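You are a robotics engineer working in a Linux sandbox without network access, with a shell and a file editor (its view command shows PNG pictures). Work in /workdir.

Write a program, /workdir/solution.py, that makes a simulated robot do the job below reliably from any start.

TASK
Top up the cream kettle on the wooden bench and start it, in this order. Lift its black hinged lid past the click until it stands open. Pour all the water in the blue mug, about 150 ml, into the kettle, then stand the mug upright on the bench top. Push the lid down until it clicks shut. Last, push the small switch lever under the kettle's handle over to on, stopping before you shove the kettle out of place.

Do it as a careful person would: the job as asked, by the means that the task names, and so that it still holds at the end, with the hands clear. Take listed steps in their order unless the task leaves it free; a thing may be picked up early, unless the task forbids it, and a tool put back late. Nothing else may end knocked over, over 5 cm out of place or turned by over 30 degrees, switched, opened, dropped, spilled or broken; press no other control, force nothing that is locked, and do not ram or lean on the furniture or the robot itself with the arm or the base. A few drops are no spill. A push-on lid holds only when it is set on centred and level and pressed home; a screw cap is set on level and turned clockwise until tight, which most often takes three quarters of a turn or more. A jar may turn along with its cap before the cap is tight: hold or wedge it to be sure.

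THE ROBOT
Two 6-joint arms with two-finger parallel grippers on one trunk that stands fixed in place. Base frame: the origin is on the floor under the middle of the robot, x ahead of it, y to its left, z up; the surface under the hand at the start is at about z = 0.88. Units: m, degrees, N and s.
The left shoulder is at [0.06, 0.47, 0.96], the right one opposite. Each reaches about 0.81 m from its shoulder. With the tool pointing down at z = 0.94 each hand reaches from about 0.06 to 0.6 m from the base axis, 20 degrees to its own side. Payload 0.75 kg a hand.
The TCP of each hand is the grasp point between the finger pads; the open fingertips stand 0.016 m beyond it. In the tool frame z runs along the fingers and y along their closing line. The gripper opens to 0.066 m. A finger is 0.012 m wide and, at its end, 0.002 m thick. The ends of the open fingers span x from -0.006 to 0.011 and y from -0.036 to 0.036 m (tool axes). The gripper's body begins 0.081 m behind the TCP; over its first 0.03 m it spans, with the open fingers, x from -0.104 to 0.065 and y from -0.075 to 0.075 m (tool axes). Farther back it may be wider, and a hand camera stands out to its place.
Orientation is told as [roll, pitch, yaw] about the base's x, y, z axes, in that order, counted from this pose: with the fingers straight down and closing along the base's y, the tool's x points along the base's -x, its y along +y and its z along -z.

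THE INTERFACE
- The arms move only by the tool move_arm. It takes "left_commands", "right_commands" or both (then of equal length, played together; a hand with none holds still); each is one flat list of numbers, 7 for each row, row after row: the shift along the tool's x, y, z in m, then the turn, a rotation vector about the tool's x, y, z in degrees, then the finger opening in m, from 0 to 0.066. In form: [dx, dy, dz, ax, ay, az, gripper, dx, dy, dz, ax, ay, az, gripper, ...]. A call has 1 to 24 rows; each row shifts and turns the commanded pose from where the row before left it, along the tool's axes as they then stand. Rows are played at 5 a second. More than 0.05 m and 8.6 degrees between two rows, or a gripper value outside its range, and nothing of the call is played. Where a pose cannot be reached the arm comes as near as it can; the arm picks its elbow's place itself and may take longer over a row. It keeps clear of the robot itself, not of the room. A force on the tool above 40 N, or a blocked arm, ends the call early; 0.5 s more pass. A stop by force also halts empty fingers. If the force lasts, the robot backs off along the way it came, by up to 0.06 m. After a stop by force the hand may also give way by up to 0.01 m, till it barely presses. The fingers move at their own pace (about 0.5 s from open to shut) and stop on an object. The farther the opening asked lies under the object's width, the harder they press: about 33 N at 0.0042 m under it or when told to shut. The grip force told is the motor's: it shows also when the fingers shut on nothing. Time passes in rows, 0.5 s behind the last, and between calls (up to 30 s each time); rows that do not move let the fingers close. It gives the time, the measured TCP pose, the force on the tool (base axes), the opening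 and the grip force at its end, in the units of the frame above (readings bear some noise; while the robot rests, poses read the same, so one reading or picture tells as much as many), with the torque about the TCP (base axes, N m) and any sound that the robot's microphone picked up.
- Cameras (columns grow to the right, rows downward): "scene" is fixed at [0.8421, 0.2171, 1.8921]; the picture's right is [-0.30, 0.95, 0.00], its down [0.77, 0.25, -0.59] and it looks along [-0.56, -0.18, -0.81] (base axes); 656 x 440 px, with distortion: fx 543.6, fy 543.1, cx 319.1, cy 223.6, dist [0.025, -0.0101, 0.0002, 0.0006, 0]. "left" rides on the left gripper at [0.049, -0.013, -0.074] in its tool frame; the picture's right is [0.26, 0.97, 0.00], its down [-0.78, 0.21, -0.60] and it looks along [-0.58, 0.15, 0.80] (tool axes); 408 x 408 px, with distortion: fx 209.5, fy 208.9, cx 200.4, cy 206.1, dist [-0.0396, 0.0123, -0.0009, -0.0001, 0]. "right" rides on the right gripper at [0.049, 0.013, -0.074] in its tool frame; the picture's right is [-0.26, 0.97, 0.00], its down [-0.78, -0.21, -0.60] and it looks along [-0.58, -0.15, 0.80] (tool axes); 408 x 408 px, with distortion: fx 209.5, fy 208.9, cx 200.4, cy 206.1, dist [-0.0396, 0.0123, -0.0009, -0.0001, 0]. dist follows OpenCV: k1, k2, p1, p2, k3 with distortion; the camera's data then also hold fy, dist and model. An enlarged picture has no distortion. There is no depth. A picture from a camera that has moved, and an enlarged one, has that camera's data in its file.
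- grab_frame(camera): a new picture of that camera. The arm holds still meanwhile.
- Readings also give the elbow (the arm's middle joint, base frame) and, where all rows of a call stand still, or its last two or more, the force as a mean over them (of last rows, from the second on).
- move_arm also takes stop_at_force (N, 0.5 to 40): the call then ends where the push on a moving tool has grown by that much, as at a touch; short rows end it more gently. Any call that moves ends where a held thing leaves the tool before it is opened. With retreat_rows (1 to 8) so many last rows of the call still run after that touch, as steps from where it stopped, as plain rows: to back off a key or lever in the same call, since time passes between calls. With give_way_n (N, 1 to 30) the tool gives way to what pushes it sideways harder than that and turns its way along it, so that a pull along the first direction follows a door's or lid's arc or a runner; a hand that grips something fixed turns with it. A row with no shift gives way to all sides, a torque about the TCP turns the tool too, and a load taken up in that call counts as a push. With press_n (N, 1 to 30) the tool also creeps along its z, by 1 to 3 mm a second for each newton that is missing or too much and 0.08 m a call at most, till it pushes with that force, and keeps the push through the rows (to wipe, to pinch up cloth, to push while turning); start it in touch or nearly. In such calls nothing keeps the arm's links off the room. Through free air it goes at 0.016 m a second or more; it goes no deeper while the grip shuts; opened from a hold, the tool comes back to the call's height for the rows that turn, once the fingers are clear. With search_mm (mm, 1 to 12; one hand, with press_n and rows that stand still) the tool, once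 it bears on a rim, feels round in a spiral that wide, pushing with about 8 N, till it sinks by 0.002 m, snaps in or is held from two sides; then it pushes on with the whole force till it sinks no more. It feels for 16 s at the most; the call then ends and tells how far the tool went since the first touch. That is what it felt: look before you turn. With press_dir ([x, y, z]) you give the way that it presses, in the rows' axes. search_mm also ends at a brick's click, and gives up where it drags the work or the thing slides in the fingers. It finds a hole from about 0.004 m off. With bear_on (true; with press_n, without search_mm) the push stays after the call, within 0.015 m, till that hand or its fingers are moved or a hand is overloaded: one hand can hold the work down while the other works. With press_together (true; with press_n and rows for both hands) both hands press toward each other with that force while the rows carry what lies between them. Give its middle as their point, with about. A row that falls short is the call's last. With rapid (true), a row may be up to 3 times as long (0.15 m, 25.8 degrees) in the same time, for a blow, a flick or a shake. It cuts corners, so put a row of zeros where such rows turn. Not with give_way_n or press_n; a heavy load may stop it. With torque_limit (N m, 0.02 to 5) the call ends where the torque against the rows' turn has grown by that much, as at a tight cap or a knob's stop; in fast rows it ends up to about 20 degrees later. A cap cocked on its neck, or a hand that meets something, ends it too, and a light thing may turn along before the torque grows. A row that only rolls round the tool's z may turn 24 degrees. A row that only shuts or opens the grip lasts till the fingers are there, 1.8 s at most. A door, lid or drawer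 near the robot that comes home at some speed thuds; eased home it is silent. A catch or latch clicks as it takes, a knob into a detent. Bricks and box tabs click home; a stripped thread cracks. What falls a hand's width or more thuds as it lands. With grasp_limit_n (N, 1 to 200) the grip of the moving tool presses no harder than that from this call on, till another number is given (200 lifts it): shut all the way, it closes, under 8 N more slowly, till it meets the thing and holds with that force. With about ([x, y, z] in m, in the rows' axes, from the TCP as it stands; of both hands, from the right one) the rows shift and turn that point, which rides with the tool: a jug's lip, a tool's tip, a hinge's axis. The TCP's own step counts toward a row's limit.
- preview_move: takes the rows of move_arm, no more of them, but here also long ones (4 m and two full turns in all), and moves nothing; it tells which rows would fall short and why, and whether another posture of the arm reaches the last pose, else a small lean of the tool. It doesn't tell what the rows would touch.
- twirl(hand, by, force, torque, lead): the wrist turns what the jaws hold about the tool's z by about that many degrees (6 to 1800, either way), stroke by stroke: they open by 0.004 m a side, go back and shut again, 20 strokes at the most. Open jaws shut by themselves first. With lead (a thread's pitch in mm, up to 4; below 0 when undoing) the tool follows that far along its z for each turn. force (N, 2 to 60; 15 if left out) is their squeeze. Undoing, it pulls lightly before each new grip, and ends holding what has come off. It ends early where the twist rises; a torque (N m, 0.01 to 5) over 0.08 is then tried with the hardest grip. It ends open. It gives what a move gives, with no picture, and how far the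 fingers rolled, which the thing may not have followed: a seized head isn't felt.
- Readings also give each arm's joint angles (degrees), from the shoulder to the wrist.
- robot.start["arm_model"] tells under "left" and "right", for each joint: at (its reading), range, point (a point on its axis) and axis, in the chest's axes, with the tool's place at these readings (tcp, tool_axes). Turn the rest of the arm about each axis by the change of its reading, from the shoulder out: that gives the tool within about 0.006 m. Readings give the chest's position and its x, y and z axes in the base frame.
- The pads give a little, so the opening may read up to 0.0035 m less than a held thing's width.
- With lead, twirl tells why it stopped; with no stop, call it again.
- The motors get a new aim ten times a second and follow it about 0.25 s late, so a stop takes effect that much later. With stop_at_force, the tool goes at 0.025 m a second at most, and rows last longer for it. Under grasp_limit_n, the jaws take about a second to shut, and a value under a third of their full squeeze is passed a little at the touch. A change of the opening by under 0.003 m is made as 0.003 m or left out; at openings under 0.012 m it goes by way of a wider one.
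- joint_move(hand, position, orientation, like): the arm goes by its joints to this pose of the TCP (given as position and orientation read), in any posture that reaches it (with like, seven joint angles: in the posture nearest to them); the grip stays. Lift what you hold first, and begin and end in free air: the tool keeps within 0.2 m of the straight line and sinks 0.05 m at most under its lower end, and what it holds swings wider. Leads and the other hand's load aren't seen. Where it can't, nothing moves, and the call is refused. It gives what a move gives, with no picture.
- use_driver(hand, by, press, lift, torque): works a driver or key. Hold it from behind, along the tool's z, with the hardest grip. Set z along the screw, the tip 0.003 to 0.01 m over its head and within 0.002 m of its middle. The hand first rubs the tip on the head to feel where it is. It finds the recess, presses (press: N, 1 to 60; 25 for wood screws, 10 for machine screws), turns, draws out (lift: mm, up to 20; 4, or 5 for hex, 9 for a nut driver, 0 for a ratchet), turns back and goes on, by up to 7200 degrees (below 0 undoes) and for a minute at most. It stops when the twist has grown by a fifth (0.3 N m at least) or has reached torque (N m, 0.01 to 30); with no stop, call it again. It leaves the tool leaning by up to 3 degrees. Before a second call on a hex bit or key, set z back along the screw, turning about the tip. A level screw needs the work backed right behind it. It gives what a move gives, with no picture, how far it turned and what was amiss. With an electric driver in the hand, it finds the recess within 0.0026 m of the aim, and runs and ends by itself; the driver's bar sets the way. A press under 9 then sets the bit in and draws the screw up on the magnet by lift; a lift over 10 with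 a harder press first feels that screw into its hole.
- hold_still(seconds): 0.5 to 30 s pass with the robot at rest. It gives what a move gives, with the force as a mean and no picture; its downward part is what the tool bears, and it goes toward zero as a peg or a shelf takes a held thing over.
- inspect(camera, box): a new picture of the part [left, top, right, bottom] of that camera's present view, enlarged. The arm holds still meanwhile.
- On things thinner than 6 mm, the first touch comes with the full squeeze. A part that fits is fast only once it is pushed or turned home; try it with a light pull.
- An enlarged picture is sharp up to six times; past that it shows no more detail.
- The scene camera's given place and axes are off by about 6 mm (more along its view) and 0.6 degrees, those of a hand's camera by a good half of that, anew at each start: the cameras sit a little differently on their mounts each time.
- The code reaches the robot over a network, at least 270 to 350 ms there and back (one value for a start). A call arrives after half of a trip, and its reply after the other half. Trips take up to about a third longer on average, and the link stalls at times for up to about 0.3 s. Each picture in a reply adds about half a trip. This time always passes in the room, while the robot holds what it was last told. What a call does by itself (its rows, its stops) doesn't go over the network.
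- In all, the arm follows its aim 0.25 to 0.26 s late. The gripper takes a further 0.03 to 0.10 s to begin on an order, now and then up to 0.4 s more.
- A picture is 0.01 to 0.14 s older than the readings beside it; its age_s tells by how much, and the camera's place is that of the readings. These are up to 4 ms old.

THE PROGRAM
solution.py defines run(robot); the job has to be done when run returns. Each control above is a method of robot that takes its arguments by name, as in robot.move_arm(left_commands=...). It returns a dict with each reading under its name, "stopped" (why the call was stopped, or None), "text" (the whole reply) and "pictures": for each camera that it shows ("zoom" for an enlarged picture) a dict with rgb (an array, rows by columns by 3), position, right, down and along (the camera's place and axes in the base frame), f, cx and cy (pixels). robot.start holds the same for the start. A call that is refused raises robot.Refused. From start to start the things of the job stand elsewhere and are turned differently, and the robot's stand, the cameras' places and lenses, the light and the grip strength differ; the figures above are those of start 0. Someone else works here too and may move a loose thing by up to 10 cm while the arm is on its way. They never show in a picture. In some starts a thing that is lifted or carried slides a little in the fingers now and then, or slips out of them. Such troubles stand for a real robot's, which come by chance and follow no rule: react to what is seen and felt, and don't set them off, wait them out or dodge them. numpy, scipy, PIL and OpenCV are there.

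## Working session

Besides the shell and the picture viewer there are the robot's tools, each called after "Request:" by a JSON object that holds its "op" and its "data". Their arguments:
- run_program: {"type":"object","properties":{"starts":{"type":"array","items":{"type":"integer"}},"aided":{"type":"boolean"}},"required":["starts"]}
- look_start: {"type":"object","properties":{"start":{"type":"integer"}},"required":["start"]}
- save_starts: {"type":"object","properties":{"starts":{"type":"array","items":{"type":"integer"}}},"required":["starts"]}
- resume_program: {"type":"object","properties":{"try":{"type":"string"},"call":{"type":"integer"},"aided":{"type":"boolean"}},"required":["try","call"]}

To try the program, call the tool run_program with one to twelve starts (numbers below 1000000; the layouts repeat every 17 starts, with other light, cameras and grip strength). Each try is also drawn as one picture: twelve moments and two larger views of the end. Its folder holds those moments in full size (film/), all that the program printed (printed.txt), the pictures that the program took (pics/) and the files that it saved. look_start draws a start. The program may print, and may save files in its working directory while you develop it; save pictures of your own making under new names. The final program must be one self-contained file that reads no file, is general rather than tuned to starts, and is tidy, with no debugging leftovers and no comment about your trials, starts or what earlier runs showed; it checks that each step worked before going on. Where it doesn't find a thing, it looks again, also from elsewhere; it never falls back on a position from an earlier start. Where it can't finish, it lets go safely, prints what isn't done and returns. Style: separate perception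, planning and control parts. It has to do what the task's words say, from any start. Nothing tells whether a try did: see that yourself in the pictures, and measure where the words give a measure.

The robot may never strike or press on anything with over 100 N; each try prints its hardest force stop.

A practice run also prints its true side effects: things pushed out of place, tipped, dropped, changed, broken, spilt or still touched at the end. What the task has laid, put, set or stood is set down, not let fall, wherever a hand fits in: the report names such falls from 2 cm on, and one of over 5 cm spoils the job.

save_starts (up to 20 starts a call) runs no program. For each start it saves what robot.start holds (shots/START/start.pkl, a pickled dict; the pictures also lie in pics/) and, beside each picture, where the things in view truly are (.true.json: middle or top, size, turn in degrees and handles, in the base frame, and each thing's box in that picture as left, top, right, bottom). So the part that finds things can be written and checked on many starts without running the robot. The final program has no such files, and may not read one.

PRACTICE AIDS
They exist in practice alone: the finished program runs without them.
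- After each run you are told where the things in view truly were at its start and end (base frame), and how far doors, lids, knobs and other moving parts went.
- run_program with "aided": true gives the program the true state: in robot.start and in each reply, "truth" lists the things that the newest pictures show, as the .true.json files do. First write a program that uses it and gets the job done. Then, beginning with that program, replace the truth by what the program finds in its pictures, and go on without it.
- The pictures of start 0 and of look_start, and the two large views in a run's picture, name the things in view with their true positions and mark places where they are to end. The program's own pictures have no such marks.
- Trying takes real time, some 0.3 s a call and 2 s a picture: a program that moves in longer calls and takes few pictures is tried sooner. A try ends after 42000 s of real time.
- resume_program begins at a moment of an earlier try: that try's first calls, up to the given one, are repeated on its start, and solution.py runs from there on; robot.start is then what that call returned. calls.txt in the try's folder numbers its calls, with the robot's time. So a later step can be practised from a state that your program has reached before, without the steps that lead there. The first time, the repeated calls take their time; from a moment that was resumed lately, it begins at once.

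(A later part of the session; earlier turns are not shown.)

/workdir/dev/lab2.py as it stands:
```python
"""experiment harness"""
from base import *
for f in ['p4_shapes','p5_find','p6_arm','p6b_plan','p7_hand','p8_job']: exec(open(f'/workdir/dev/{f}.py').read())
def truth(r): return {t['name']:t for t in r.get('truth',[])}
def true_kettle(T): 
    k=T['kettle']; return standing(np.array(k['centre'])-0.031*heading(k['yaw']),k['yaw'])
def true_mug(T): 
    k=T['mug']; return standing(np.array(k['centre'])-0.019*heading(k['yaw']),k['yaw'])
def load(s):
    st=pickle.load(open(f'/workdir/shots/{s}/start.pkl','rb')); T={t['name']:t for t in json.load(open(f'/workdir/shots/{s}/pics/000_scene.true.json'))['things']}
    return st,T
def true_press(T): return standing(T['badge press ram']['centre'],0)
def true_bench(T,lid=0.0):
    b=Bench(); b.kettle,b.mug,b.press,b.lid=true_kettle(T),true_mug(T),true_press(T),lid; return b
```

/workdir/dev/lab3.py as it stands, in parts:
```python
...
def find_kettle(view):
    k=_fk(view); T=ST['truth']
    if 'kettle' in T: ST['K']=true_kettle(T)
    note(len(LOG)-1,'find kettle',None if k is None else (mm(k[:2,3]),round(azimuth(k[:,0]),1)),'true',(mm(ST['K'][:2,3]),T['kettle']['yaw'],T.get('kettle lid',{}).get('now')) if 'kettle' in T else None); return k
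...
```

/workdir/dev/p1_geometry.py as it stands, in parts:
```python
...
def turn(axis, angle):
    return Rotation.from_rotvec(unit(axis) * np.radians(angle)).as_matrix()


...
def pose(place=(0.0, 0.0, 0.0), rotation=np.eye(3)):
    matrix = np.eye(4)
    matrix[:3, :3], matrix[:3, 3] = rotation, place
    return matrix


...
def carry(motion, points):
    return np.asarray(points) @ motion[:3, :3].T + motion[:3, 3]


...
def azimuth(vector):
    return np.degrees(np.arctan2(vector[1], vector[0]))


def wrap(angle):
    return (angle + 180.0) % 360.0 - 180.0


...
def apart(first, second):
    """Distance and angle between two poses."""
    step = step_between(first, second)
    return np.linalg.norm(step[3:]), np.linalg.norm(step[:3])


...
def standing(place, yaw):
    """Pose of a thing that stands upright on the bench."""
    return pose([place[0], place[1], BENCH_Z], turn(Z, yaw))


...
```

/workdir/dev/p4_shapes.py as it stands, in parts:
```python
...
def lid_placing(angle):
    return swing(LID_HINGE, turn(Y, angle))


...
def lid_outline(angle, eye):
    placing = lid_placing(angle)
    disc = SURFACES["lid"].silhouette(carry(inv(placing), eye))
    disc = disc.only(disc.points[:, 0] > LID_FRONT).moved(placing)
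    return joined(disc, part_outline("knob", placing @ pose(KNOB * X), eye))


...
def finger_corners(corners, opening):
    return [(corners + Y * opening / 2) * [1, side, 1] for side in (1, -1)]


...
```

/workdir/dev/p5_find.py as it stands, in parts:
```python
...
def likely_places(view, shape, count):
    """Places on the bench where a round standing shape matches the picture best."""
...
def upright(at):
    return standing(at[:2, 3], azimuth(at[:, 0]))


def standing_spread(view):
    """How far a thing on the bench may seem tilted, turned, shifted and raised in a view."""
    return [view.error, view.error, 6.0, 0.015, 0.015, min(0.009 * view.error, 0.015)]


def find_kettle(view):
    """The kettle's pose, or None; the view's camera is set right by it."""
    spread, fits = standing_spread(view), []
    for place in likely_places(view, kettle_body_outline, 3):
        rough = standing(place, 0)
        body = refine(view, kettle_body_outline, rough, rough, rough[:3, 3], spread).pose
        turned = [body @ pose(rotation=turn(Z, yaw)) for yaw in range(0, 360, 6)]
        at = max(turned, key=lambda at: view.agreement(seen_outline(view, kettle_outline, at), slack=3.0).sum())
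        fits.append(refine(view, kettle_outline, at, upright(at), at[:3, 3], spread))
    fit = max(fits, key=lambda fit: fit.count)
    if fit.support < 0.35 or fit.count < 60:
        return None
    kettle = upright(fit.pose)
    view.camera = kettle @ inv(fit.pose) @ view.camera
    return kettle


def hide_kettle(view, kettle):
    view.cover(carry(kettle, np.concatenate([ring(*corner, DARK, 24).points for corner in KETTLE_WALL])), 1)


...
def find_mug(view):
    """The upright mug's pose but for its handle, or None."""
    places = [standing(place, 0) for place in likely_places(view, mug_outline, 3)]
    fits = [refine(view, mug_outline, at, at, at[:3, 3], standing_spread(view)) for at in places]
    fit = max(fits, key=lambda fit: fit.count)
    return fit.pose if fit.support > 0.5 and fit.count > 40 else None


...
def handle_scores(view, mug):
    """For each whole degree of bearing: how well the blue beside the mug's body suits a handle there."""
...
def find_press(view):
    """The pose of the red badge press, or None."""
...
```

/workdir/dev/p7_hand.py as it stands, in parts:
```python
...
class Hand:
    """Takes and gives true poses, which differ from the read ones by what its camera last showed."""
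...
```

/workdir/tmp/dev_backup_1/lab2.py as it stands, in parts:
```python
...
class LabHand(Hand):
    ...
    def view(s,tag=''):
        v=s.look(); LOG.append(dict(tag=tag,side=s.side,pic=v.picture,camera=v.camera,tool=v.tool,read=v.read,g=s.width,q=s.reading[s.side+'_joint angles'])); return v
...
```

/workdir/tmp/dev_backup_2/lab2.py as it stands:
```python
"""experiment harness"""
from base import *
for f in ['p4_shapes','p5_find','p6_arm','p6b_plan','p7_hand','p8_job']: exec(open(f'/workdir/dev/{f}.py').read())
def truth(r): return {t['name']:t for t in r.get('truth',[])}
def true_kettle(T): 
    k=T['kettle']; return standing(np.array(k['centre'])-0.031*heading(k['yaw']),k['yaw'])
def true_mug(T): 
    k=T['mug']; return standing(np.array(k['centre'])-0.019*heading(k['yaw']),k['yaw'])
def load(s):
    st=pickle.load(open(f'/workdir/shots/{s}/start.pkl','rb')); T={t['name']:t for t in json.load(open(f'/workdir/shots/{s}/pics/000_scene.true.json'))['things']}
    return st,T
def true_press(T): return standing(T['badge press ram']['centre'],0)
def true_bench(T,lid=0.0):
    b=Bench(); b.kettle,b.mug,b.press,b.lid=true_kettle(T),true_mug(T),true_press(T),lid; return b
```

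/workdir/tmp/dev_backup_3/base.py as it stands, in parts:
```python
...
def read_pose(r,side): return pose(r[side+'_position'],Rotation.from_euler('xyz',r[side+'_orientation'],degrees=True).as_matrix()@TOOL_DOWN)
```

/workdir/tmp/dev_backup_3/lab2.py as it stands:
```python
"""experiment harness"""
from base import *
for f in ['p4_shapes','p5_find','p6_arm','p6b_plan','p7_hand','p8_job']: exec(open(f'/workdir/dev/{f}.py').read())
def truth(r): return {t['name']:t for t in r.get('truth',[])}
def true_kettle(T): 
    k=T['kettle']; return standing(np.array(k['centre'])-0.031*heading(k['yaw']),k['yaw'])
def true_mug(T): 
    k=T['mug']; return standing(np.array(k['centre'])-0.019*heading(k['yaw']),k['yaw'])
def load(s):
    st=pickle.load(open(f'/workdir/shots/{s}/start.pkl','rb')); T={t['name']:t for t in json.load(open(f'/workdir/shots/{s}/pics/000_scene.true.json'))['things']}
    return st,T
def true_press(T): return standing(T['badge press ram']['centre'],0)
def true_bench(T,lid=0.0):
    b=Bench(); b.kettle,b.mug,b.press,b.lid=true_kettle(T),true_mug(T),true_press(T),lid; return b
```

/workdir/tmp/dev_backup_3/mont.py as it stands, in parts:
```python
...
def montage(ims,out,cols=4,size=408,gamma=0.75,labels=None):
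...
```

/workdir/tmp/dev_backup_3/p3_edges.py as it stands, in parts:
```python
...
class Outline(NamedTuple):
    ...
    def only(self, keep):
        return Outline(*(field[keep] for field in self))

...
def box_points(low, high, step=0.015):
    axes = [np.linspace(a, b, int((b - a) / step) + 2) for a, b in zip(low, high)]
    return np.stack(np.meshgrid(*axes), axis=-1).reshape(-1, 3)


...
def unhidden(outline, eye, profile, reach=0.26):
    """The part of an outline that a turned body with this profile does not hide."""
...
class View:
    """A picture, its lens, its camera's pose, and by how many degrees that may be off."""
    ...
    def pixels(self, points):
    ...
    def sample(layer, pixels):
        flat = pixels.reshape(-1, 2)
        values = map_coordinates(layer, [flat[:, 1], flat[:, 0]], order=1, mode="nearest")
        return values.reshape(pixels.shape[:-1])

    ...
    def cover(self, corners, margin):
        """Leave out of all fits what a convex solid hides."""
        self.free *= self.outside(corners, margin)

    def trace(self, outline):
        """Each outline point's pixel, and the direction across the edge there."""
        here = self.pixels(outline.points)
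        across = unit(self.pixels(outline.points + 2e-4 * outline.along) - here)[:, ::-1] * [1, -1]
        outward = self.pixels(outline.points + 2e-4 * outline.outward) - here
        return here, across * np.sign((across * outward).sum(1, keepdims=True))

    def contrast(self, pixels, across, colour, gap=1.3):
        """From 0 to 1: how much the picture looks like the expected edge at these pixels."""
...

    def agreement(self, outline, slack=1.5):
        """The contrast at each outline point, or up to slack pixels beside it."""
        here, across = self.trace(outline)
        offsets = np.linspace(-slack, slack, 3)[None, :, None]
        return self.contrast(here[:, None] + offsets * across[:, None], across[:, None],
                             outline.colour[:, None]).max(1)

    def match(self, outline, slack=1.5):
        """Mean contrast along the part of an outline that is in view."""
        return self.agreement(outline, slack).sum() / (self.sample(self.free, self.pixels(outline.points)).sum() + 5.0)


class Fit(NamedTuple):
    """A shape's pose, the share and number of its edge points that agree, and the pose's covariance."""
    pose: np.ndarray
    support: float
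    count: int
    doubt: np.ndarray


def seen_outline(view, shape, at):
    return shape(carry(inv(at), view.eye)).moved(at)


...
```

```bash
cd /workdir/dev; cat > tfind.py <<'E'
from lab2 import *
np.set_printoptions(precision=0)
_r=refine; LAST=[]
def refine(*a,**k):
    f=_r(*a,**k); LAST.append(f); return f
for s in eval(sys.argv[1]):
    st,T=load(s); t=time.time()
    v=View(st['pictures']['scene']); LAST.clear(); k=find_kettle(v); t1=time.time()-t; f=max(LAST[1::2],key=lambda f:f.count)
    if 'kettle' not in T: print(s,'kettle not in view',k is None); continue
    K=true_kettle(T)
    if k is None: print(s,'NO KETTLE',f.support,f.count); continue
    d=(k-K)[:3,3]; hide_kettle(v,k); p=find_press(v); t2=time.time()-t; m=find_mug(v)
    o=f'{s} k {f.support:.2f} {f.count} {d[:2]*1000} {azimuth(k[:,0])-90:.1f} | p {None if p is None else (((p-true_press(T))[:2,3]-d[:2])*1000 if "badge press ram" in T else "?")} | m '
    if m is not None: 
        h=handle_scores(v,m); f=refine(v,mug_outline,m,m,m[:3,3],standing_spread(v)); o+=f'{f.support:.2f} {f.count} '+(f'{((m-true_mug(T))[:2,3]-d[:2])*1000} h {wrap(h.argmax()-T["mug"]["yaw"]):.0f}' if 'mug' in T else 'NOT IN TRUTH')
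    else: o+='NONE '+str('mug' in T)
    mo=[]
    for side in SIDES:
        class L: 
            class robot: start=st
            read=staticmethod(lambda side:read_pose(st,side))
        LAST.clear(); H=Hand(L,side); mo.append('%.2f'%max(LAST,key=lambda f:f.count).support)
    print(o,'| f',*mo,flush=True)
E
(OMP_NUM_THREADS=1 python3 tfind.py "range(200,240)" > ../tmp/f1.txt 2>&1 &) ; OMP_NUM_THREADS=1 python3 tfind.py "range(240,280)" > ../tmp/f2.txt 2>&1; sleep 5; cat ../tmp/f1.txt ../tmp/f2.txt
```

```text
Traceback (most recent call last):
  File "/workdir/dev/tfind.py", line 8, in <module>
    v=View(st['pictures']['scene']); LAST.clear(); k=find_kettle(v); t1=time.time()-t; f=max(LAST[1::2],key=lambda f:f.count)
                                                                                         ~~~^^^^^^^^^^^^^^^^^^^^^^^^^^^^^^^^^
ValueError: max() iterable argument is empty
Traceback (most recent call last):
  File "/workdir/dev/tfind.py", line 8, in <module>
    v=View(st['pictures']['scene']); LAST.clear(); k=find_kettle(v); t1=time.time()-t; f=max(LAST[1::2],key=lambda f:f.count)
                                                                                         ~~~^^^^^^^^^^^^^^^^^^^^^^^^^^^^^^^^^
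ValueError: max() iterable argument is empty
```

```bash
cd /workdir/dev; sed -i '1s/.*/exec(open("\/workdir\/dev\/lab2.py").read())/' tfind.py; sed -i 's/LAST.clear(); H=Hand(L,side); mo.append(.*/H=Hand(L,side); vv=View(st["pictures"][side]); mo.append("%.2f"%fit_shape(vv,fingers_outline,H.read,vv.eye,[0.3]*3+[0.003]*3,15).support)/' tfind.py
(OMP_NUM_THREADS=1 python3 tfind.py "range(200,240)" > ../tmp/f1.txt 2>&1 &) ; OMP_NUM_THREADS=1 python3 tfind.py "range(240,280)" > ../tmp/f2.txt 2>&1; sleep 8; cat ../tmp/f1.txt ../tmp/f2.txt
```

```text
200 k 0.73 206 [10. -9.] 0.2 | p [ 3. -1.] | m 0.80 138 [ 3. -1.] h -1 | f 1.00 0.99
201 k 0.74 215 [ 6. -6.] 0.2 | p [ 7. -2.] | m 0.78 140 [ 1. -3.] h 170 | f 0.94 1.00
202 k 0.81 231 [ 8. -4.] -0.1 | p [11. -6.] | m 0.68 120 [ 2. -1.] h -2 | f 0.68 0.96
203 k 0.81 230 [ -4. -13.] -0.7 | p [11. -7.] | m 0.82 108 [ 3. -3.] h -6 | f 0.99 1.00
204 k 0.79 233 [-9. -7.] -0.5 | p [10. -3.] | m 0.77 105 [ 1. -5.] h 112 | f 0.95 0.97
205 k 0.79 233 [8. 1.] 0.3 | p [7. 1.] | m NONE True | f 0.95 0.97
206 k 0.83 224 [ 22. -12.] 0.9 | p [-171.   10.] | m 0.63 121 [-0.  2.] h -3 | f 0.96 1.00
207 k 0.80 237 [-12. -20.] -0.7 | p [ 1. -8.] | m 0.62 96 [-0. -4.] h -2 | f 0.97 1.00
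208 k 0.68 200 [-1. -2.] 0.6 | p [8. 2.] | m 0.83 144 [ 4. -3.] h 1 | f 1.00 0.99
209 k 0.82 238 [-4.  8.] 0.1 | p [7. 4.] | m 0.86 103 [ 1. -0.] h 0 | f 0.92 0.99
210 k 0.79 213 [-16.   8.] 1.2 | p [-119.  -10.] | m 0.51 98 [ 1. -2.] h -2 | f 0.99 0.97
211 k 0.72 209 [ 6. -1.] 0.5 | p [-71.  49.] | m 0.61 69 [4. 5.] h 89 | f 1.00 1.00
212 k 0.63 186 [ 8. -3.] 0.5 | p [ 17. -17.] | m 0.65 84 [ 2. -8.] h -4 | f 0.97 1.00
213 k 0.87 230 [-4.  5.] 0.7 | p [-109.   -1.] | m 0.65 125 [-0. -1.] h -3 | f 0.92 1.00
214 k 0.71 209 [-18.  -5.] -1.2 | p [ 13. -11.] | m 0.72 105 [ -1. -11.] h 9 | f 0.97 0.78
215 k 0.84 248 [ 7. -4.] 0.2 | p [ 2. -8.] | m 0.76 137 [ 2. -5.] h 167 | f 0.95 1.00
216 k 0.75 219 [ 4. -7.] -0.0 | p [13. -5.] | m 0.68 121 [ 1. -4.] h -2 | f 0.81 1.00
217 k 0.82 241 [-12.  16.] -0.4 | p [ 1. 10.] | m 0.68 103 [1. 5.] h 0 | f 1.00 0.99
218 k 0.78 225 [-5.  7.] 0.3 | p [6. 3.] | m NONE True | f 0.95 1.00
219 k 0.80 231 [-5.  9.] -0.6 | p [ 6. -7.] | m 0.69 92 [-1.  4.] h -58 | f 0.96 0.96
220 k 0.80 234 [-5. -1.] -0.6 | p [ 6. -7.] | m 0.86 156 [-1. -1.] h -170 | f 0.95 1.00
221 k 0.70 205 [ 5. 10.] 0.4 | p [ 8. -8.] | m 0.75 136 [-1. -3.] h 7 | f 0.97 0.96
222 k 0.79 233 [8. 3.] 0.4 | p [ 7. -1.] | m 0.68 102 [5. 2.] h -4 | f 0.92 0.95
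223 k 0.79 231 [-5.  5.] -0.4 | p [12. -1.] | m 0.70 104 [0. 2.] h -177 | f 0.99 1.00
224 k 0.79 231 [-5. 10.] -0.4 | p [ 6. -2.] | m 0.79 142 [-1.  1.] h -2 | f 0.97 1.00
225 k 0.75 217 [11.  3.] 0.7 | p [8. 3.] | m 0.83 144 [2. 2.] h 6 | f 1.00 1.00
226 k 0.60 171 [ 1. -7.] -129.4 | p [-52. 751.] | m 0.60 115 [0. 1.] h 3 | f 0.96 1.00
227 k 0.79 224 [-1. -8.] 0.3 | p [ 4. -6.] | m 0.72 136 [ 1. -1.] h 0 | f 1.00 0.99
228 k 0.75 214 [-7.  5.] -0.9 | p [ 2. -5.] | m 0.79 141 [-3.  1.] h 147 | f 1.00 1.00
229 k 0.75 216 [-5. -5.] 0.8 | p [ 6. -3.] | m 0.77 131 [2. 2.] h -2 | f 0.97 1.00
230 k 0.80 236 [7. 9.] -0.2 | p [ 6. -5.] | m 0.79 141 [-0. -3.] h 141 | f 0.91 1.00
231 k 0.60 174 [ -7. -12.] -115.5 | p [-142.   20.] | m 0.68 130 [-1.  1.] h 1 | f 0.47 1.00
232 k 0.76 223 [0. 6.] 0.3 | p [9. 0.] | m 0.80 141 [ 2. -2.] h -169 | f 0.49 1.00
233 k 0.75 216 [-9.  9.] -0.2 | p [14. -3.] | m 0.70 124 [ 2. -5.] h 0 | f 0.97 1.00
234 k 0.73 209 [-1.  5.] 0.1 | p [ 2. -3.] | m NONE True | f 1.00 1.00
235 k 0.75 218 [7. 4.] 0.1 | p [-0.  0.] | m 0.79 145 [ 1. -0.] h 0 | f 0.91 1.00
236 k 0.73 210 [  7. -12.] -1.1 | p [ 18. -10.] | m 0.87 151 [ 2. -5.] h -6 | f 0.97 0.96
237 k 0.81 232 [-0. -9.] 0.2 | p [ 7. -5.] | m 0.90 114 [-1.  4.] h -9 | f 0.92 1.00
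238 k 0.76 215 [ -0. -13.] 1.1 | p [ 1. -9.] | m 0.63 118 [-5. -4.] h -3 | f 0.96 0.96
239 k 0.85 246 [2. 6.] 0.3 | p [7. 2.] | m 0.75 98 [3. 4.] h -7 | f 0.91 0.94
240 k 0.75 215 [-19.  -4.] -0.7 | p [ 2. -4.] | m 0.71 131 [-2. -5.] h -1 | f 0.94 0.99
241 k 0.74 219 [-18.   5.] -0.7 | p [ 7. -3.] | m 0.72 130 [-2. -0.] h -1 | f 0.97 1.00
242 k 0.67 197 [16. -5.] 1.3 | p [15. -1.] | m 0.71 118 [ 6. -3.] h -25 | f 1.00 0.97
243 k 0.82 238 [-1.  8.] 0.0 | p [10.  4.] | m 0.78 81 [ 0. -0.] h 0 | f 0.91 1.01
244 k 0.57 162 [-1. -3.] -132.2 | p [-188.   25.] | m 0.57 110 [2. 0.] h 2 | f 0.97 1.00
245 k 0.80 233 [-8.  5.] -0.4 | p [-3.  1.] | m 0.72 99 [3. 8.] h -22 | f 1.00 1.00
246 k 0.79 225 [-1. -9.] -0.1 | p [ 8. -5.] | m 0.76 141 [ 1. -2.] h 2 | f 0.94 0.94
247 k 0.73 208 [-5. -6.] 0.8 | p [ 6. -8.] | m 0.73 125 [-0. -0.] h 2 | f 0.91 1.00
248 k 0.70 202 [8. 8.] 0.5 | p [5. 0.] | m 0.68 121 [-0. -1.] h 1 | f 0.72 1.00
249 k 0.78 229 [-7.  7.] -0.6 | p [4. 5.] | m 0.82 110 [5. 5.] h -44 | f 0.96 1.00
250 k 0.83 224 [-9.  2.] 0.8 | p [-148.   -2.] | m 0.65 129 [-2.  0.] h -4 | f 0.97 1.00
251 k 0.74 216 [-16. -13.] -0.8 | p [ 5. -9.] | m 0.66 118 [-2. -7.] h -1 | f 0.99 1.00
252 k 0.70 200 [ 12. -22.] 0.6 | p [  1. -10.] | m 0.68 127 [-0. -4.] h -2 | f 0.96 1.00
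253 k 0.71 203 [1. 8.] 0.3 | p [12.  0.] | m 0.71 127 [ 2. -1.] h -1 | f 0.95 0.97
254 k 0.80 228 [1. 1.] -0.0 | p [ 6. -3.] | m 0.85 153 [ 1. -1.] h -14 | f 0.97 1.00
255 k 0.84 243 [ 1. 24.] -0.2 | p [6. 2.] | m 0.67 75 [ 2. -4.] h -157 | f 0.97 0.97
256 k 0.78 230 [-7.  7.] -0.1 | p [10. -5.] | m 0.66 94 [ 1. -2.] h -3 | f 0.92 0.90
257 k 0.76 218 [-5. -8.] -0.2 | p [ 0. -6.] | m 0.75 131 [-3. -8.] h -174 | f 0.96 1.00
258 k 0.76 216 [0. 7.] -0.4 | p [ 1. -5.] | m 0.58 70 [-4. -5.] h -8 | f 0.97 1.00
259 k 0.80 235 [ 2. -3.] -0.6 | p [ 5. -3.] | m 0.76 122 [-0.  2.] h -22 | f 1.00 0.99
260 k 0.80 237 [11.  7.] -0.2 | p [ 4. -7.] | m 0.84 81 [ 1. -6.] h -1 | f 0.91 0.99
261 k 0.90 235 [-8.  6.] 0.6 | p [-127.   34.] | m 0.61 117 [3. 0.] h 0 | f 0.94 0.99
262 k 0.73 213 [-10.  -7.] -0.4 | p [11. -5.] | m 0.76 136 [ 0. -1.] h 8 | f 1.00 0.99
263 k 0.72 212 [12.  2.] 0.4 | p [13. -4.] | m 0.68 80 [ 1. -1.] h -15 | f 0.91 0.94
264 k 0.79 226 [4. 7.] 0.6 | p [ 9. -3.] | m 0.76 103 [ 4. -2.] h 156 | f 0.91 1.00
265 k 0.78 226 [ 1. -4.] -0.3 | p [12.  0.] | m 0.66 117 [-2. -2.] h 0 | f 0.97 0.93
266 k 0.75 221 [ 6. -7.] 0.5 | p [9. 1.] | m 0.78 143 [ 2. -2.] h -2 | f 0.94 1.00
267 k 0.72 211 [ 6. -9.] 0.3 | p [11. -9.] | m 0.58 84 [ 1. -3.] h -2 | f 0.95 0.91
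268 k 0.83 244 [-5. -3.] -0.4 | p [ 6. -1.] | m 0.76 115 [-1. -7.] h -4 | f 0.94 0.99
269 k 0.77 193 [  2. -14.] 2.0 | p [-127.   36.] | m 0.77 149 [-0.  1.] h -3 | f 0.92 1.00
270 k 0.81 232 [-3. -7.] -0.7 | p [10. -9.] | m 0.76 134 [ 0. -1.] h -4 | f 0.95 0.97
271 k 0.77 225 [-2.  6.] 0.4 | p [ 9. -2.] | m 0.80 96 [-1.  2.] h 4 | f 0.97 1.00
272 k 0.74 213 [-2. -7.] -0.2 | p [-3.  9.] | m 0.69 107 [3. 2.] h 1 | f 0.99 0.96
273 k 0.78 228 [-5.  3.] -0.8 | p [-4. -1.] | m 0.65 86 [1. 7.] h -6 | f 0.96 0.95
274 k 0.74 217 [  4. -10.] -0.2 | p [ 9. -4.] | m 0.67 66 [-2. -6.] h 165 | f 0.97 0.99
275 k 0.78 222 [2. 1.] 0.9 | p [11. -5.] | m 0.69 120 [ 2. -4.] h -1 | f 0.99 0.99
276 k 0.70 198 [-7.  7.] -0.2 | p [ 2. -1.] | m 0.75 141 [1. 1.] h 2 | f 1.00 0.99
277 k 0.78 222 [ -1. -13.] -0.5 | p [-2. -5.] | m 0.67 121 [-1. -3.] h 1 | f 0.92 0.97
278 k 0.79 226 [5. 0.] 0.7 | p [10. -2.] | m 0.51 91 [248. 289.] h -124 | f 0.90 0.63
279 k 0.79 234 [-0. 12.] 0.5 | p [ 7. -0.] | m 0.79 139 [2. 1.] h 2 | f 1.00 1.00
```

```bash
cd /workdir/dev; cat mont.py; python3 - <<'E'
from lab2 import *
S=[226,231,244,206,210,211,213,250,261,205,218,278]
montage([load(s)[0]['pictures']['scene']['rgb'] for s in S],'/workdir/tmp/a.png',cols=4,size=440,labels=[str(s) for s in S])
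for s in S: p=load(s)[0]['pictures']['scene']; print(s,np.round(p['position'],2),round(p['f']))
E
```

```text
import sys,pickle,cv2,numpy as np
def montage(ims,out,cols=4,size=408,gamma=0.75,labels=None):
    T=[]
    for i,im in enumerate(ims):
        s=size/max(im.shape[:2]); im=cv2.resize(im,None,fx=s,fy=s,interpolation=cv2.INTER_AREA if s<1 else cv2.INTER_CUBIC)
        im=(255*(im/255.)**gamma).astype(np.uint8)
        im=np.ascontiguousarray(np.pad(im,((0,size-im.shape[0]),(0,size-im.shape[1]),(0,0))))
        if labels: cv2.putText(im,str(labels[i]),(5,16),0,0.5,(255,255,0),1)
        T.append(im)
    while len(T)%cols: T.append(np.zeros_like(T[0]))
    cv2.imwrite(out,np.vstack([np.hstack(T[i:i+cols]) for i in range(0,len(T),cols)])[:,:,::-1])
if __name__=='__main__':
    L=pickle.load(open(sys.argv[1]+'/log.pkl','rb'))
    idx=eval(sys.argv[2]) if len(sys.argv)>2 else range(len(L))
    montage([L[i].get('drawn',L[i]['pic']['rgb']) for i in idx],'/workdir/tmp/a.png',cols=int(sys.argv[3]) if len(sys.argv)>3 else 4,size=int(sys.argv[4]) if len(sys.argv)>4 else 408,labels=[f"{i} {L[i]['tag']}" for i in idx])
226 [ 0.6  -0.59  1.82] 547
231 [ 0.85 -0.56  1.69] 498
244 [ 0.55 -0.62  1.8 ] 518
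206 [ 0.87 -0.22  1.9 ] 552
210 [ 0.8  -0.27  1.9 ] 538
211 [0.83 0.6  1.63] 599
213 [ 0.83 -0.25  1.91] 490
250 [ 0.89 -0.15  1.91] 542
261 [ 0.78 -0.36  1.88] 513
205 [0.6  0.63 1.75] 501
218 [-0.    0.79  2.07] 599
278 [0.02 0.54 1.84] 462
```

View /workdir/tmp/a.png

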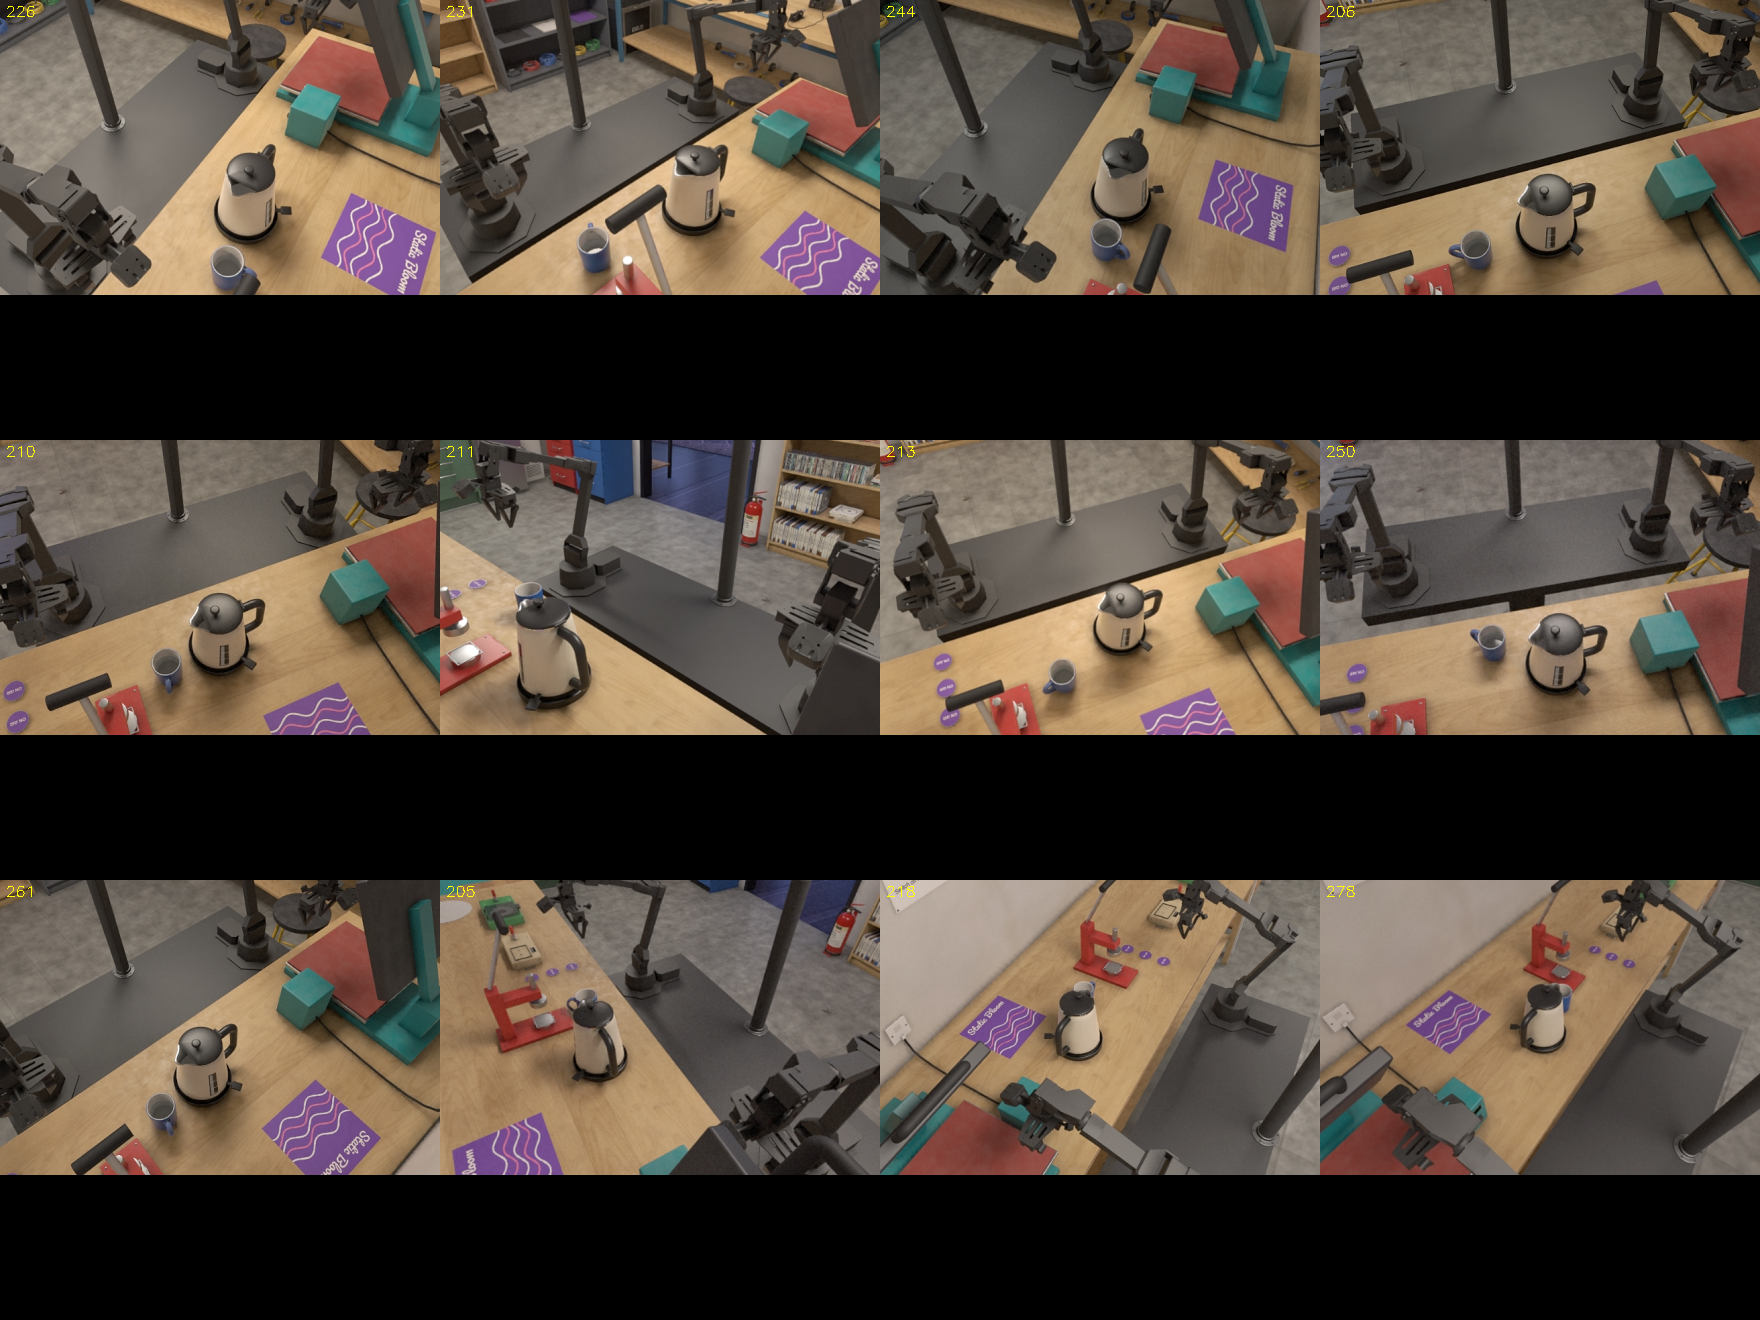

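```bash
cd /workdir/dev; cp -r /workdir/dev /workdir/tmp/dev_backup_4; cat > tlid.py <<'E'
from lab2 import *
import glob
def feats(l):
    v=View(l['pic']); K=l['kettle']; v.camera=K@inv(l['fit'])@l['camera']
    for finger in finger_corners(np.r_[FINGER,FINGER_ROOT],0.066): v.cover(carry(K@inv(l['fit'])@l['tool'],finger),3)
    o=seen_outline(v,partial(lid_outline,LID_OPEN),K); o=o.only(o.points[:,2]>BENCH_Z+KNOB[2]+0.02)
    s=seen_outline(v,lambda eye:unhidden(lid_outline(0,eye),eye,KETTLE_PROFILE),K)
    disc=box_points((-0.035,-0.04,0.218),(0.01,0.04,0.218),0.005); disc=disc[np.hypot(*disc[:,:2].T)<0.05]
    out=[v.match(o,3.0),v.match(s,2.0)]
    for a in (LID_OPEN,0):
        p=v.pixels(carry(K@lid_placing(a),disc)); fr=v.sample(v.free,p); li=v.sample(v.light,p); gr=v.sample(v.green,p)
        out+=[(((li<-0.6)&(gr>-0.12))*fr).sum()/(fr.sum()+1),np.median(li),fr.mean()]
    return out
R={}
for d in sorted(sum([glob.glob(f'/workdir/runs/{p}_*') for p in sys.argv[1:]],[])):
    L=pickle.load(open(d+'/log.pkl','rb'))
    for i,l in enumerate(L):
        if l['tag'] in('survey','pour') and 'fit' in l and 'at' in l:
            op=l['truth'].get('kettle lid',{}).get('now')
            if op is None: print('no truth',d,i); continue
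            R.setdefault((l['side'],op>40),[]).append((feats(l),d[-11:],i))
np.set_printoptions(precision=2)
print('edges open, edges shut, dark open, light, free, dark shut, light, free')
for k,v in sorted(R.items()):
    F=np.array([x[0] for x in v]); print(k,len(F)); print(' min',F.min(0)); print(' med',np.median(F,0)); print(' max',F.max(0))
pickle.dump(R,open('/workdir/tmp/lid.pkl','wb'))
E
python3 tlid.py 018 019 025; python3 - <<'E'
from lab2 import *
for s in range(17):
    st,T=load(s); print(s,true_kettle(T)[:2,3],true_mug(T)[:2,3],T['mug']['yaw'],T['badge press ram']['centre'][:2] if 'badge press ram' in T else None)
E
```

```text
edges open, edges shut, dark open, light, free, dark shut, light, free
('left', False) 46
 min [ 0.    0.49  0.   -0.27  0.89  0.95 -1.37  1.  ]
 med [ 0.01  0.58  0.   -0.04  1.    1.   -1.28  1.  ]
 max [ 0.37  0.63  0.27 -0.    1.    1.   -1.2   1.  ]
('left', True) 64
 min [ 0.37  0.27  1.   -1.69  1.    0.89 -2.02  1.  ]
 med [ 0.48  0.31  1.   -1.57  1.    0.94 -1.54  1.  ]
 max [ 0.58  0.45  1.   -1.47  1.    0.98 -1.02  1.  ]
('right', False) 44
 min [ 0.    0.33  0.   -0.61  1.    0.94 -1.43  1.  ]
 med [ 0.01  0.53  0.   -0.1   1.    1.   -1.36  1.  ]
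 max [ 0.36  0.58  0.5  -0.06  1.    1.   -1.23  1.  ]
('right', True) 40
 min [ 0.3   0.07  0.74 -1.72  1.    0.59 -2.13  1.  ]
 med [ 0.36  0.27  0.99 -1.64  1.    0.94 -1.18  1.  ]
 max [ 0.41  0.4   1.   -1.54  1.    0.98 -0.97  1.  ]
0 [ 0.45  -0.108] [ 0.3707 -0.3081] -95.0 [0.565, -0.35]
1 [ 0.4   -0.098] [ 0.3484 -0.3389] -22.0 [0.515, -0.35]
2 [ 0.45  -0.049] [ 0.4726 -0.2546] -104.0 [0.565, -0.4]
3 [ 0.45  -0.059] [ 0.3156 -0.2249] -158.0 [0.565, -0.35]
4 [ 0.45  -0.076] [ 0.3817 -0.318 ] 86.0 [0.565, -0.3]
5 [ 0.4   -0.098] [ 0.4443 -0.2756] 11.0 [0.515, -0.45]
6 [ 0.4   -0.082] [ 0.4196 -0.2451] -15.0 [0.515, -0.4]
7 [ 0.45  -0.074] [ 0.3234 -0.3612] 73.0 [0.565, -0.3]
8 [0.392 0.   ] [ 0.4077 -0.2557] 80.0 [0.565, -0.4]
9 [0.404 0.   ] [ 0.5029 -0.2284] -68.0 [0.565, -0.4]
10 [ 0.45  -0.022] [ 0.3951 -0.3313] 154.0 [0.565, -0.35]
11 [ 0.505 -0.05 ] [ 0.3617 -0.256 ] -89.0 [0.515, -0.45]
12 [ 0.5   -0.005] [ 0.4124 -0.1768] -127.0 [0.615, -0.45]
13 [0.45  0.021] [ 0.3634 -0.2842] 29.0 [0.565, -0.2]
14 [0.502 0.   ] [ 0.5807 -0.1751] -95.0 [0.565, -0.4]
15 [ 0.45  -0.098] [ 0.3683 -0.2887] 100.0 [0.565, -0.35]
16 [ 0.45  -0.031] [ 0.5437 -0.2579] 83.0 [0.565, -0.4]
```

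```bash
cd /workdir/dev; python3 - <<'E'
from lab2 import *
S=[0,1,4,5,7,11,12,13,14,16]
montage([load(s)[0]['pictures']['right']['rgb'] for s in S],'/workdir/tmp/a.png',cols=5,size=280,labels=[str(s) for s in S])
E
```

```text
(no output)
```

View /workdir/tmp/a.png

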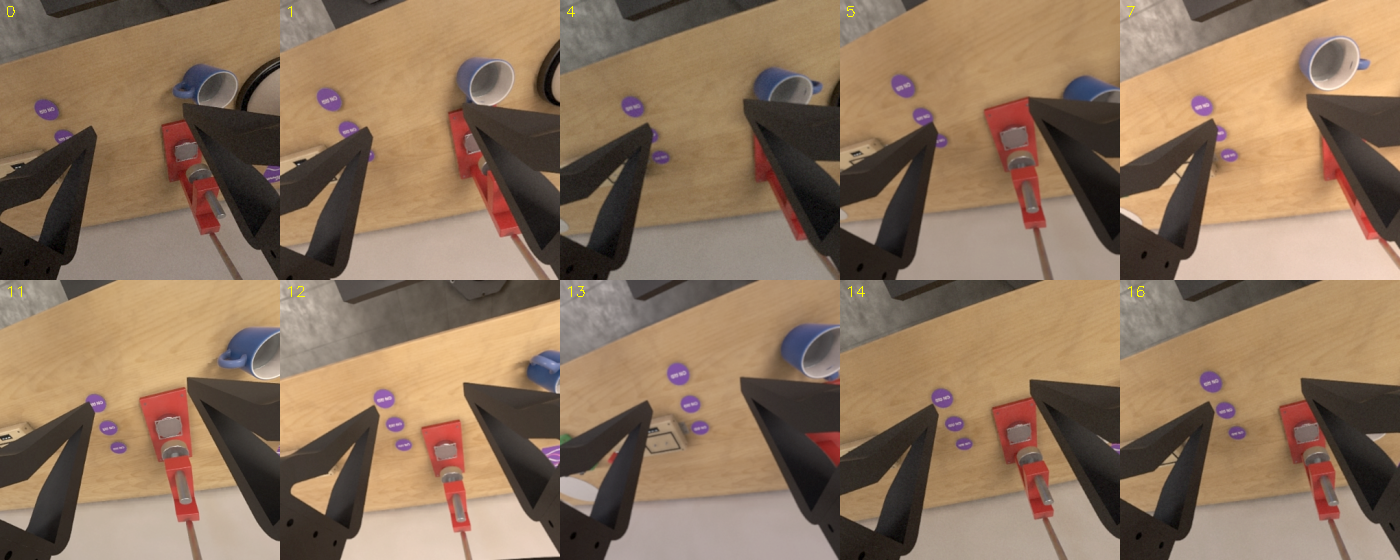

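```bash
cd /workdir/dev; python3 - <<'E'
import re
s=open('p5_find.py').read()
old=s[s.index('def find_kettle(view):'):s.index('def hide_kettle')]
new='''def find_kettle(view):
    """The kettle's pose, or None."""
    shape, spread, fits = partial(kettle_outline, switch=0.0), standing_spread(view), []
    for place in likely_places(view, kettle_body_outline, 3):
        rough = standing(place, 0)
        body = refine(view, kettle_body_outline, rough, rough, rough[:3, 3], spread).pose
        turned = [body @ pose(rotation=turn(Z, yaw)) for yaw in range(0, 360, 6)]
        at = max(turned, key=lambda at: view.balance(seen_outline(view, shape, at), slack=3.0))
        fits.append(refine(view, shape, at, upright(at), at[:3, 3], spread))
    fit = max(fits, key=lambda fit: fit.count)
    return upright(fit.pose) if fit.support > 0.45 and fit.count > 80 else None


'''
s=s.replace(old,new)
open('p5_find.py','w').write(s)
s=open('p3_edges.py').read()
old=s[s.index('    def agreement(self'):s.index('class Fit(')]
new='''    def balance(self, outline, slack):
        """Above zero where more speaks for an outline, give or take some pixels, than against it."""
        here, across = self.trace(outline)
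        offsets = np.linspace(-slack, slack, 3)[None, :, None]
        best = self.contrast(here[:, None] + offsets * across[:, None], across[:, None], outline.colour[:, None]).max(1)
        return (best - 0.25 * self.sample(self.free, here)).sum()


'''
s=s.replace(old,new)
open('p3_edges.py','w').write(s)
E
grep -n "\.match\|\.agreement" *.py | cut -c1-120
cat > tyaw.py <<'E'
exec(open("/workdir/dev/lab2.py").read())
import glob
np.set_printoptions(precision=1)
_r=refine; LAST=[]
def refine(*a,**k):
    f=_r(*a,**k); LAST.append(f); return f
R=[]
if sys.argv[1]=='scene':
    for s in list(range(17))+list(range(200,280)):
        st,T=load(s); v=View(st['pictures']['scene']); LAST.clear(); k=find_kettle(v); f=max(LAST[1::2],key=lambda f:f.count); K=true_kettle(T)
        if k is None or abs(azimuth(k[:,0])-90)>3 or apart(k,K)[0]>0.03: print(s,None if k is None else ((k-K)[:2,3]*1000,azimuth(k[:,0])-90),f.support,f.count)
        R.append((f.support,f.count))
else:
  for d in sorted(sum([glob.glob(f'/workdir/runs/{p}_*') for p in sys.argv[2:]],[])):
    L=pickle.load(open(d+'/log.pkl','rb')); o=[]
    for i,l in enumerate(L):
        if l['tag']=='survey' and 'fit' in l and l['side']==sys.argv[1]:
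            v=View(l['pic'],error=1.0 if o else 3.0); v.camera=l['camera']
            for finger in finger_corners(np.r_[FINGER,FINGER_ROOT],0.066): v.cover(carry(l['tool'],finger),3)
            LAST.clear(); k=find_kettle(v); f=max(LAST[1::2],key=lambda f:f.count); R.append((f.support,f.count))
            o.append('None' if k is None else '%s %.1f'%((k-l['kettle'])[:2,3]*1000,wrap(azimuth(k[:,0])-azimuth(l['kettle'][:,0]))))
    print(d[-11:],' | '.join(o),flush=True)
print(np.min(R,0)*[100,1],np.median(R,0)*[100,1])
E
(OMP_NUM_THREADS=1 python3 tyaw.py scene > ../tmp/f1.txt 2>&1 &) ; OMP_NUM_THREADS=1 python3 tyaw.py left 018 019 025 > ../tmp/f2.txt 2>&1; sleep 20; cat ../tmp/f1.txt ../tmp/f2.txt
```

```text
lab3.py:81:    o=seen_outline(view,partial(lid_outline,LID_OPEN),kettle); note('    lid match',round(view.match(o.only(o
p5_find.py:56:    return LID_OPEN if view.match(raised, slack=3.0) > 0.25 else 0.0
tlid.py:9:    out=[v.match(o,3.0),v.match(s,2.0)]
[ 51.3 172. ] [ 76.9 252. ]
/018_start1 [12.5  5.8] 3.1 | [0.3 1.1] 0.2 | [-0.2  0.1] 0.1 | [-1.5  2.2] 0.7
018_start12 [-7.2  0.3] -0.9 | [-5.5 -0.5] -0.4 | [-0.2 -0.7] -0.2 | [-3.6  0.1] -1.3
018_start14 [-21.6  12.5] 0.2 | [-3.1  0.5] -0.6 | [-0.   0.2] -0.4 | [-0.3 -0.4] -0.4 | [0.1 2.1] 0.1
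/018_start3 [1.6 6.8] -0.2 | [-2.7  1. ] 0.1 | [-0.1  0. ] -0.2 | [-3.8  2.2] -0.3
/018_start4 [-10.5  22. ] 2.0 | [-0.7  0.7] -0.3 | [-0.2  0.7] 0.2 | [-3.6  2.6] -1.3
/018_start6 [-8.7  9.9] 1.8 | [-1.2  2.5] -0.0 | [-0.3 -0.3] -0.2 | [-3.5  1. ] -0.1
019_start24 [25.  12.9] -1.0 | [-1.5  3.1] -0.6 | [ 0.5 -0.2] 0.1 | [-2.3  0.3] -0.0
019_start25 [-3.7 -6.6] -1.0 | [-2.3 -1.3] -0.6 | [-0.2  0.5] -0.2 | [-2.7  0.4] -0.1
019_start26 [-7.  11.3] 0.4 | [-3.9  1.7] -0.3 | [-0.3 -0.3] -0.1 | [-5.5  5.7] -1.0
019_start27 [ 16.4 -21.4] -0.9 | [-2.8  0.8] -0.2 | [-0.1 -0.5] -0.1 | [-3.4  1.8] -0.2
019_start28 [-0.6 14.8] 3.4 | [-0.6  2. ] 0.2 | [-0.2 -1.2] -0.4 | [-0.6 -2.4] 1.0
019_start30 [-44.2   1.9] 0.0 | [-3.6 -2.8] -0.9 | [-1.2 -0.1] -0.5 | [-6.6  2.2] -0.4
025_start18 [ 0.9 -0.5] 0.7 | [ 0.8 -0.2] 0.4 | [24.1 32.2] 5.1 | [-0.7  2.7] 0.9 | [-11.3  -5. ] 1.6
025_start19 [13.3  3.3] 1.6 | [-0.4  3.5] 0.5 | [-0.5  4.3] -0.4 | [ 0.4 -0. ] -0.2 | [-0.9  0.1] -0.5 | [-4.3  6.8] -1.2 | [-5.   4.4] -0.8
025_start29 [-20.6   5. ] -2.4 | [0.3 0.9] 0.2 | [-0.7 -3.2] -0.2 | [ 0.2 -1.1] -0.1 | [0.2 0.1] -0.2 | [-1.8  0.8] -0.0 | [-0.5  3.9] 0.4
025_start31 [-30.4   9.5] 0.3 | [-2.6  0.2] -0.2 | [-0.1  0.4] -0.3 | [-0.6 -0. ] -0.3 | [-6.4  2.5] -1.1
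025_start33 [-22.1   5.3] 2.7 | [-3.   0.8] 0.1 | [-0.4 -0.2] 0.0 | [-0.5 -0.3] 0.0 | [-2.1  0.5] 0.8 | [0.2 2.3] 1.3
025_start43 [ 1.1 -2.1] -0.0 | [ 0.4 -0.5] -0.1 | [-0.3 -0.3] -0.1 | [ 0.4 -0.1] -0.0 | [-0.5 -1.4] -0.2
[ 65.5 205. ] [ 77.3 241. ]
```

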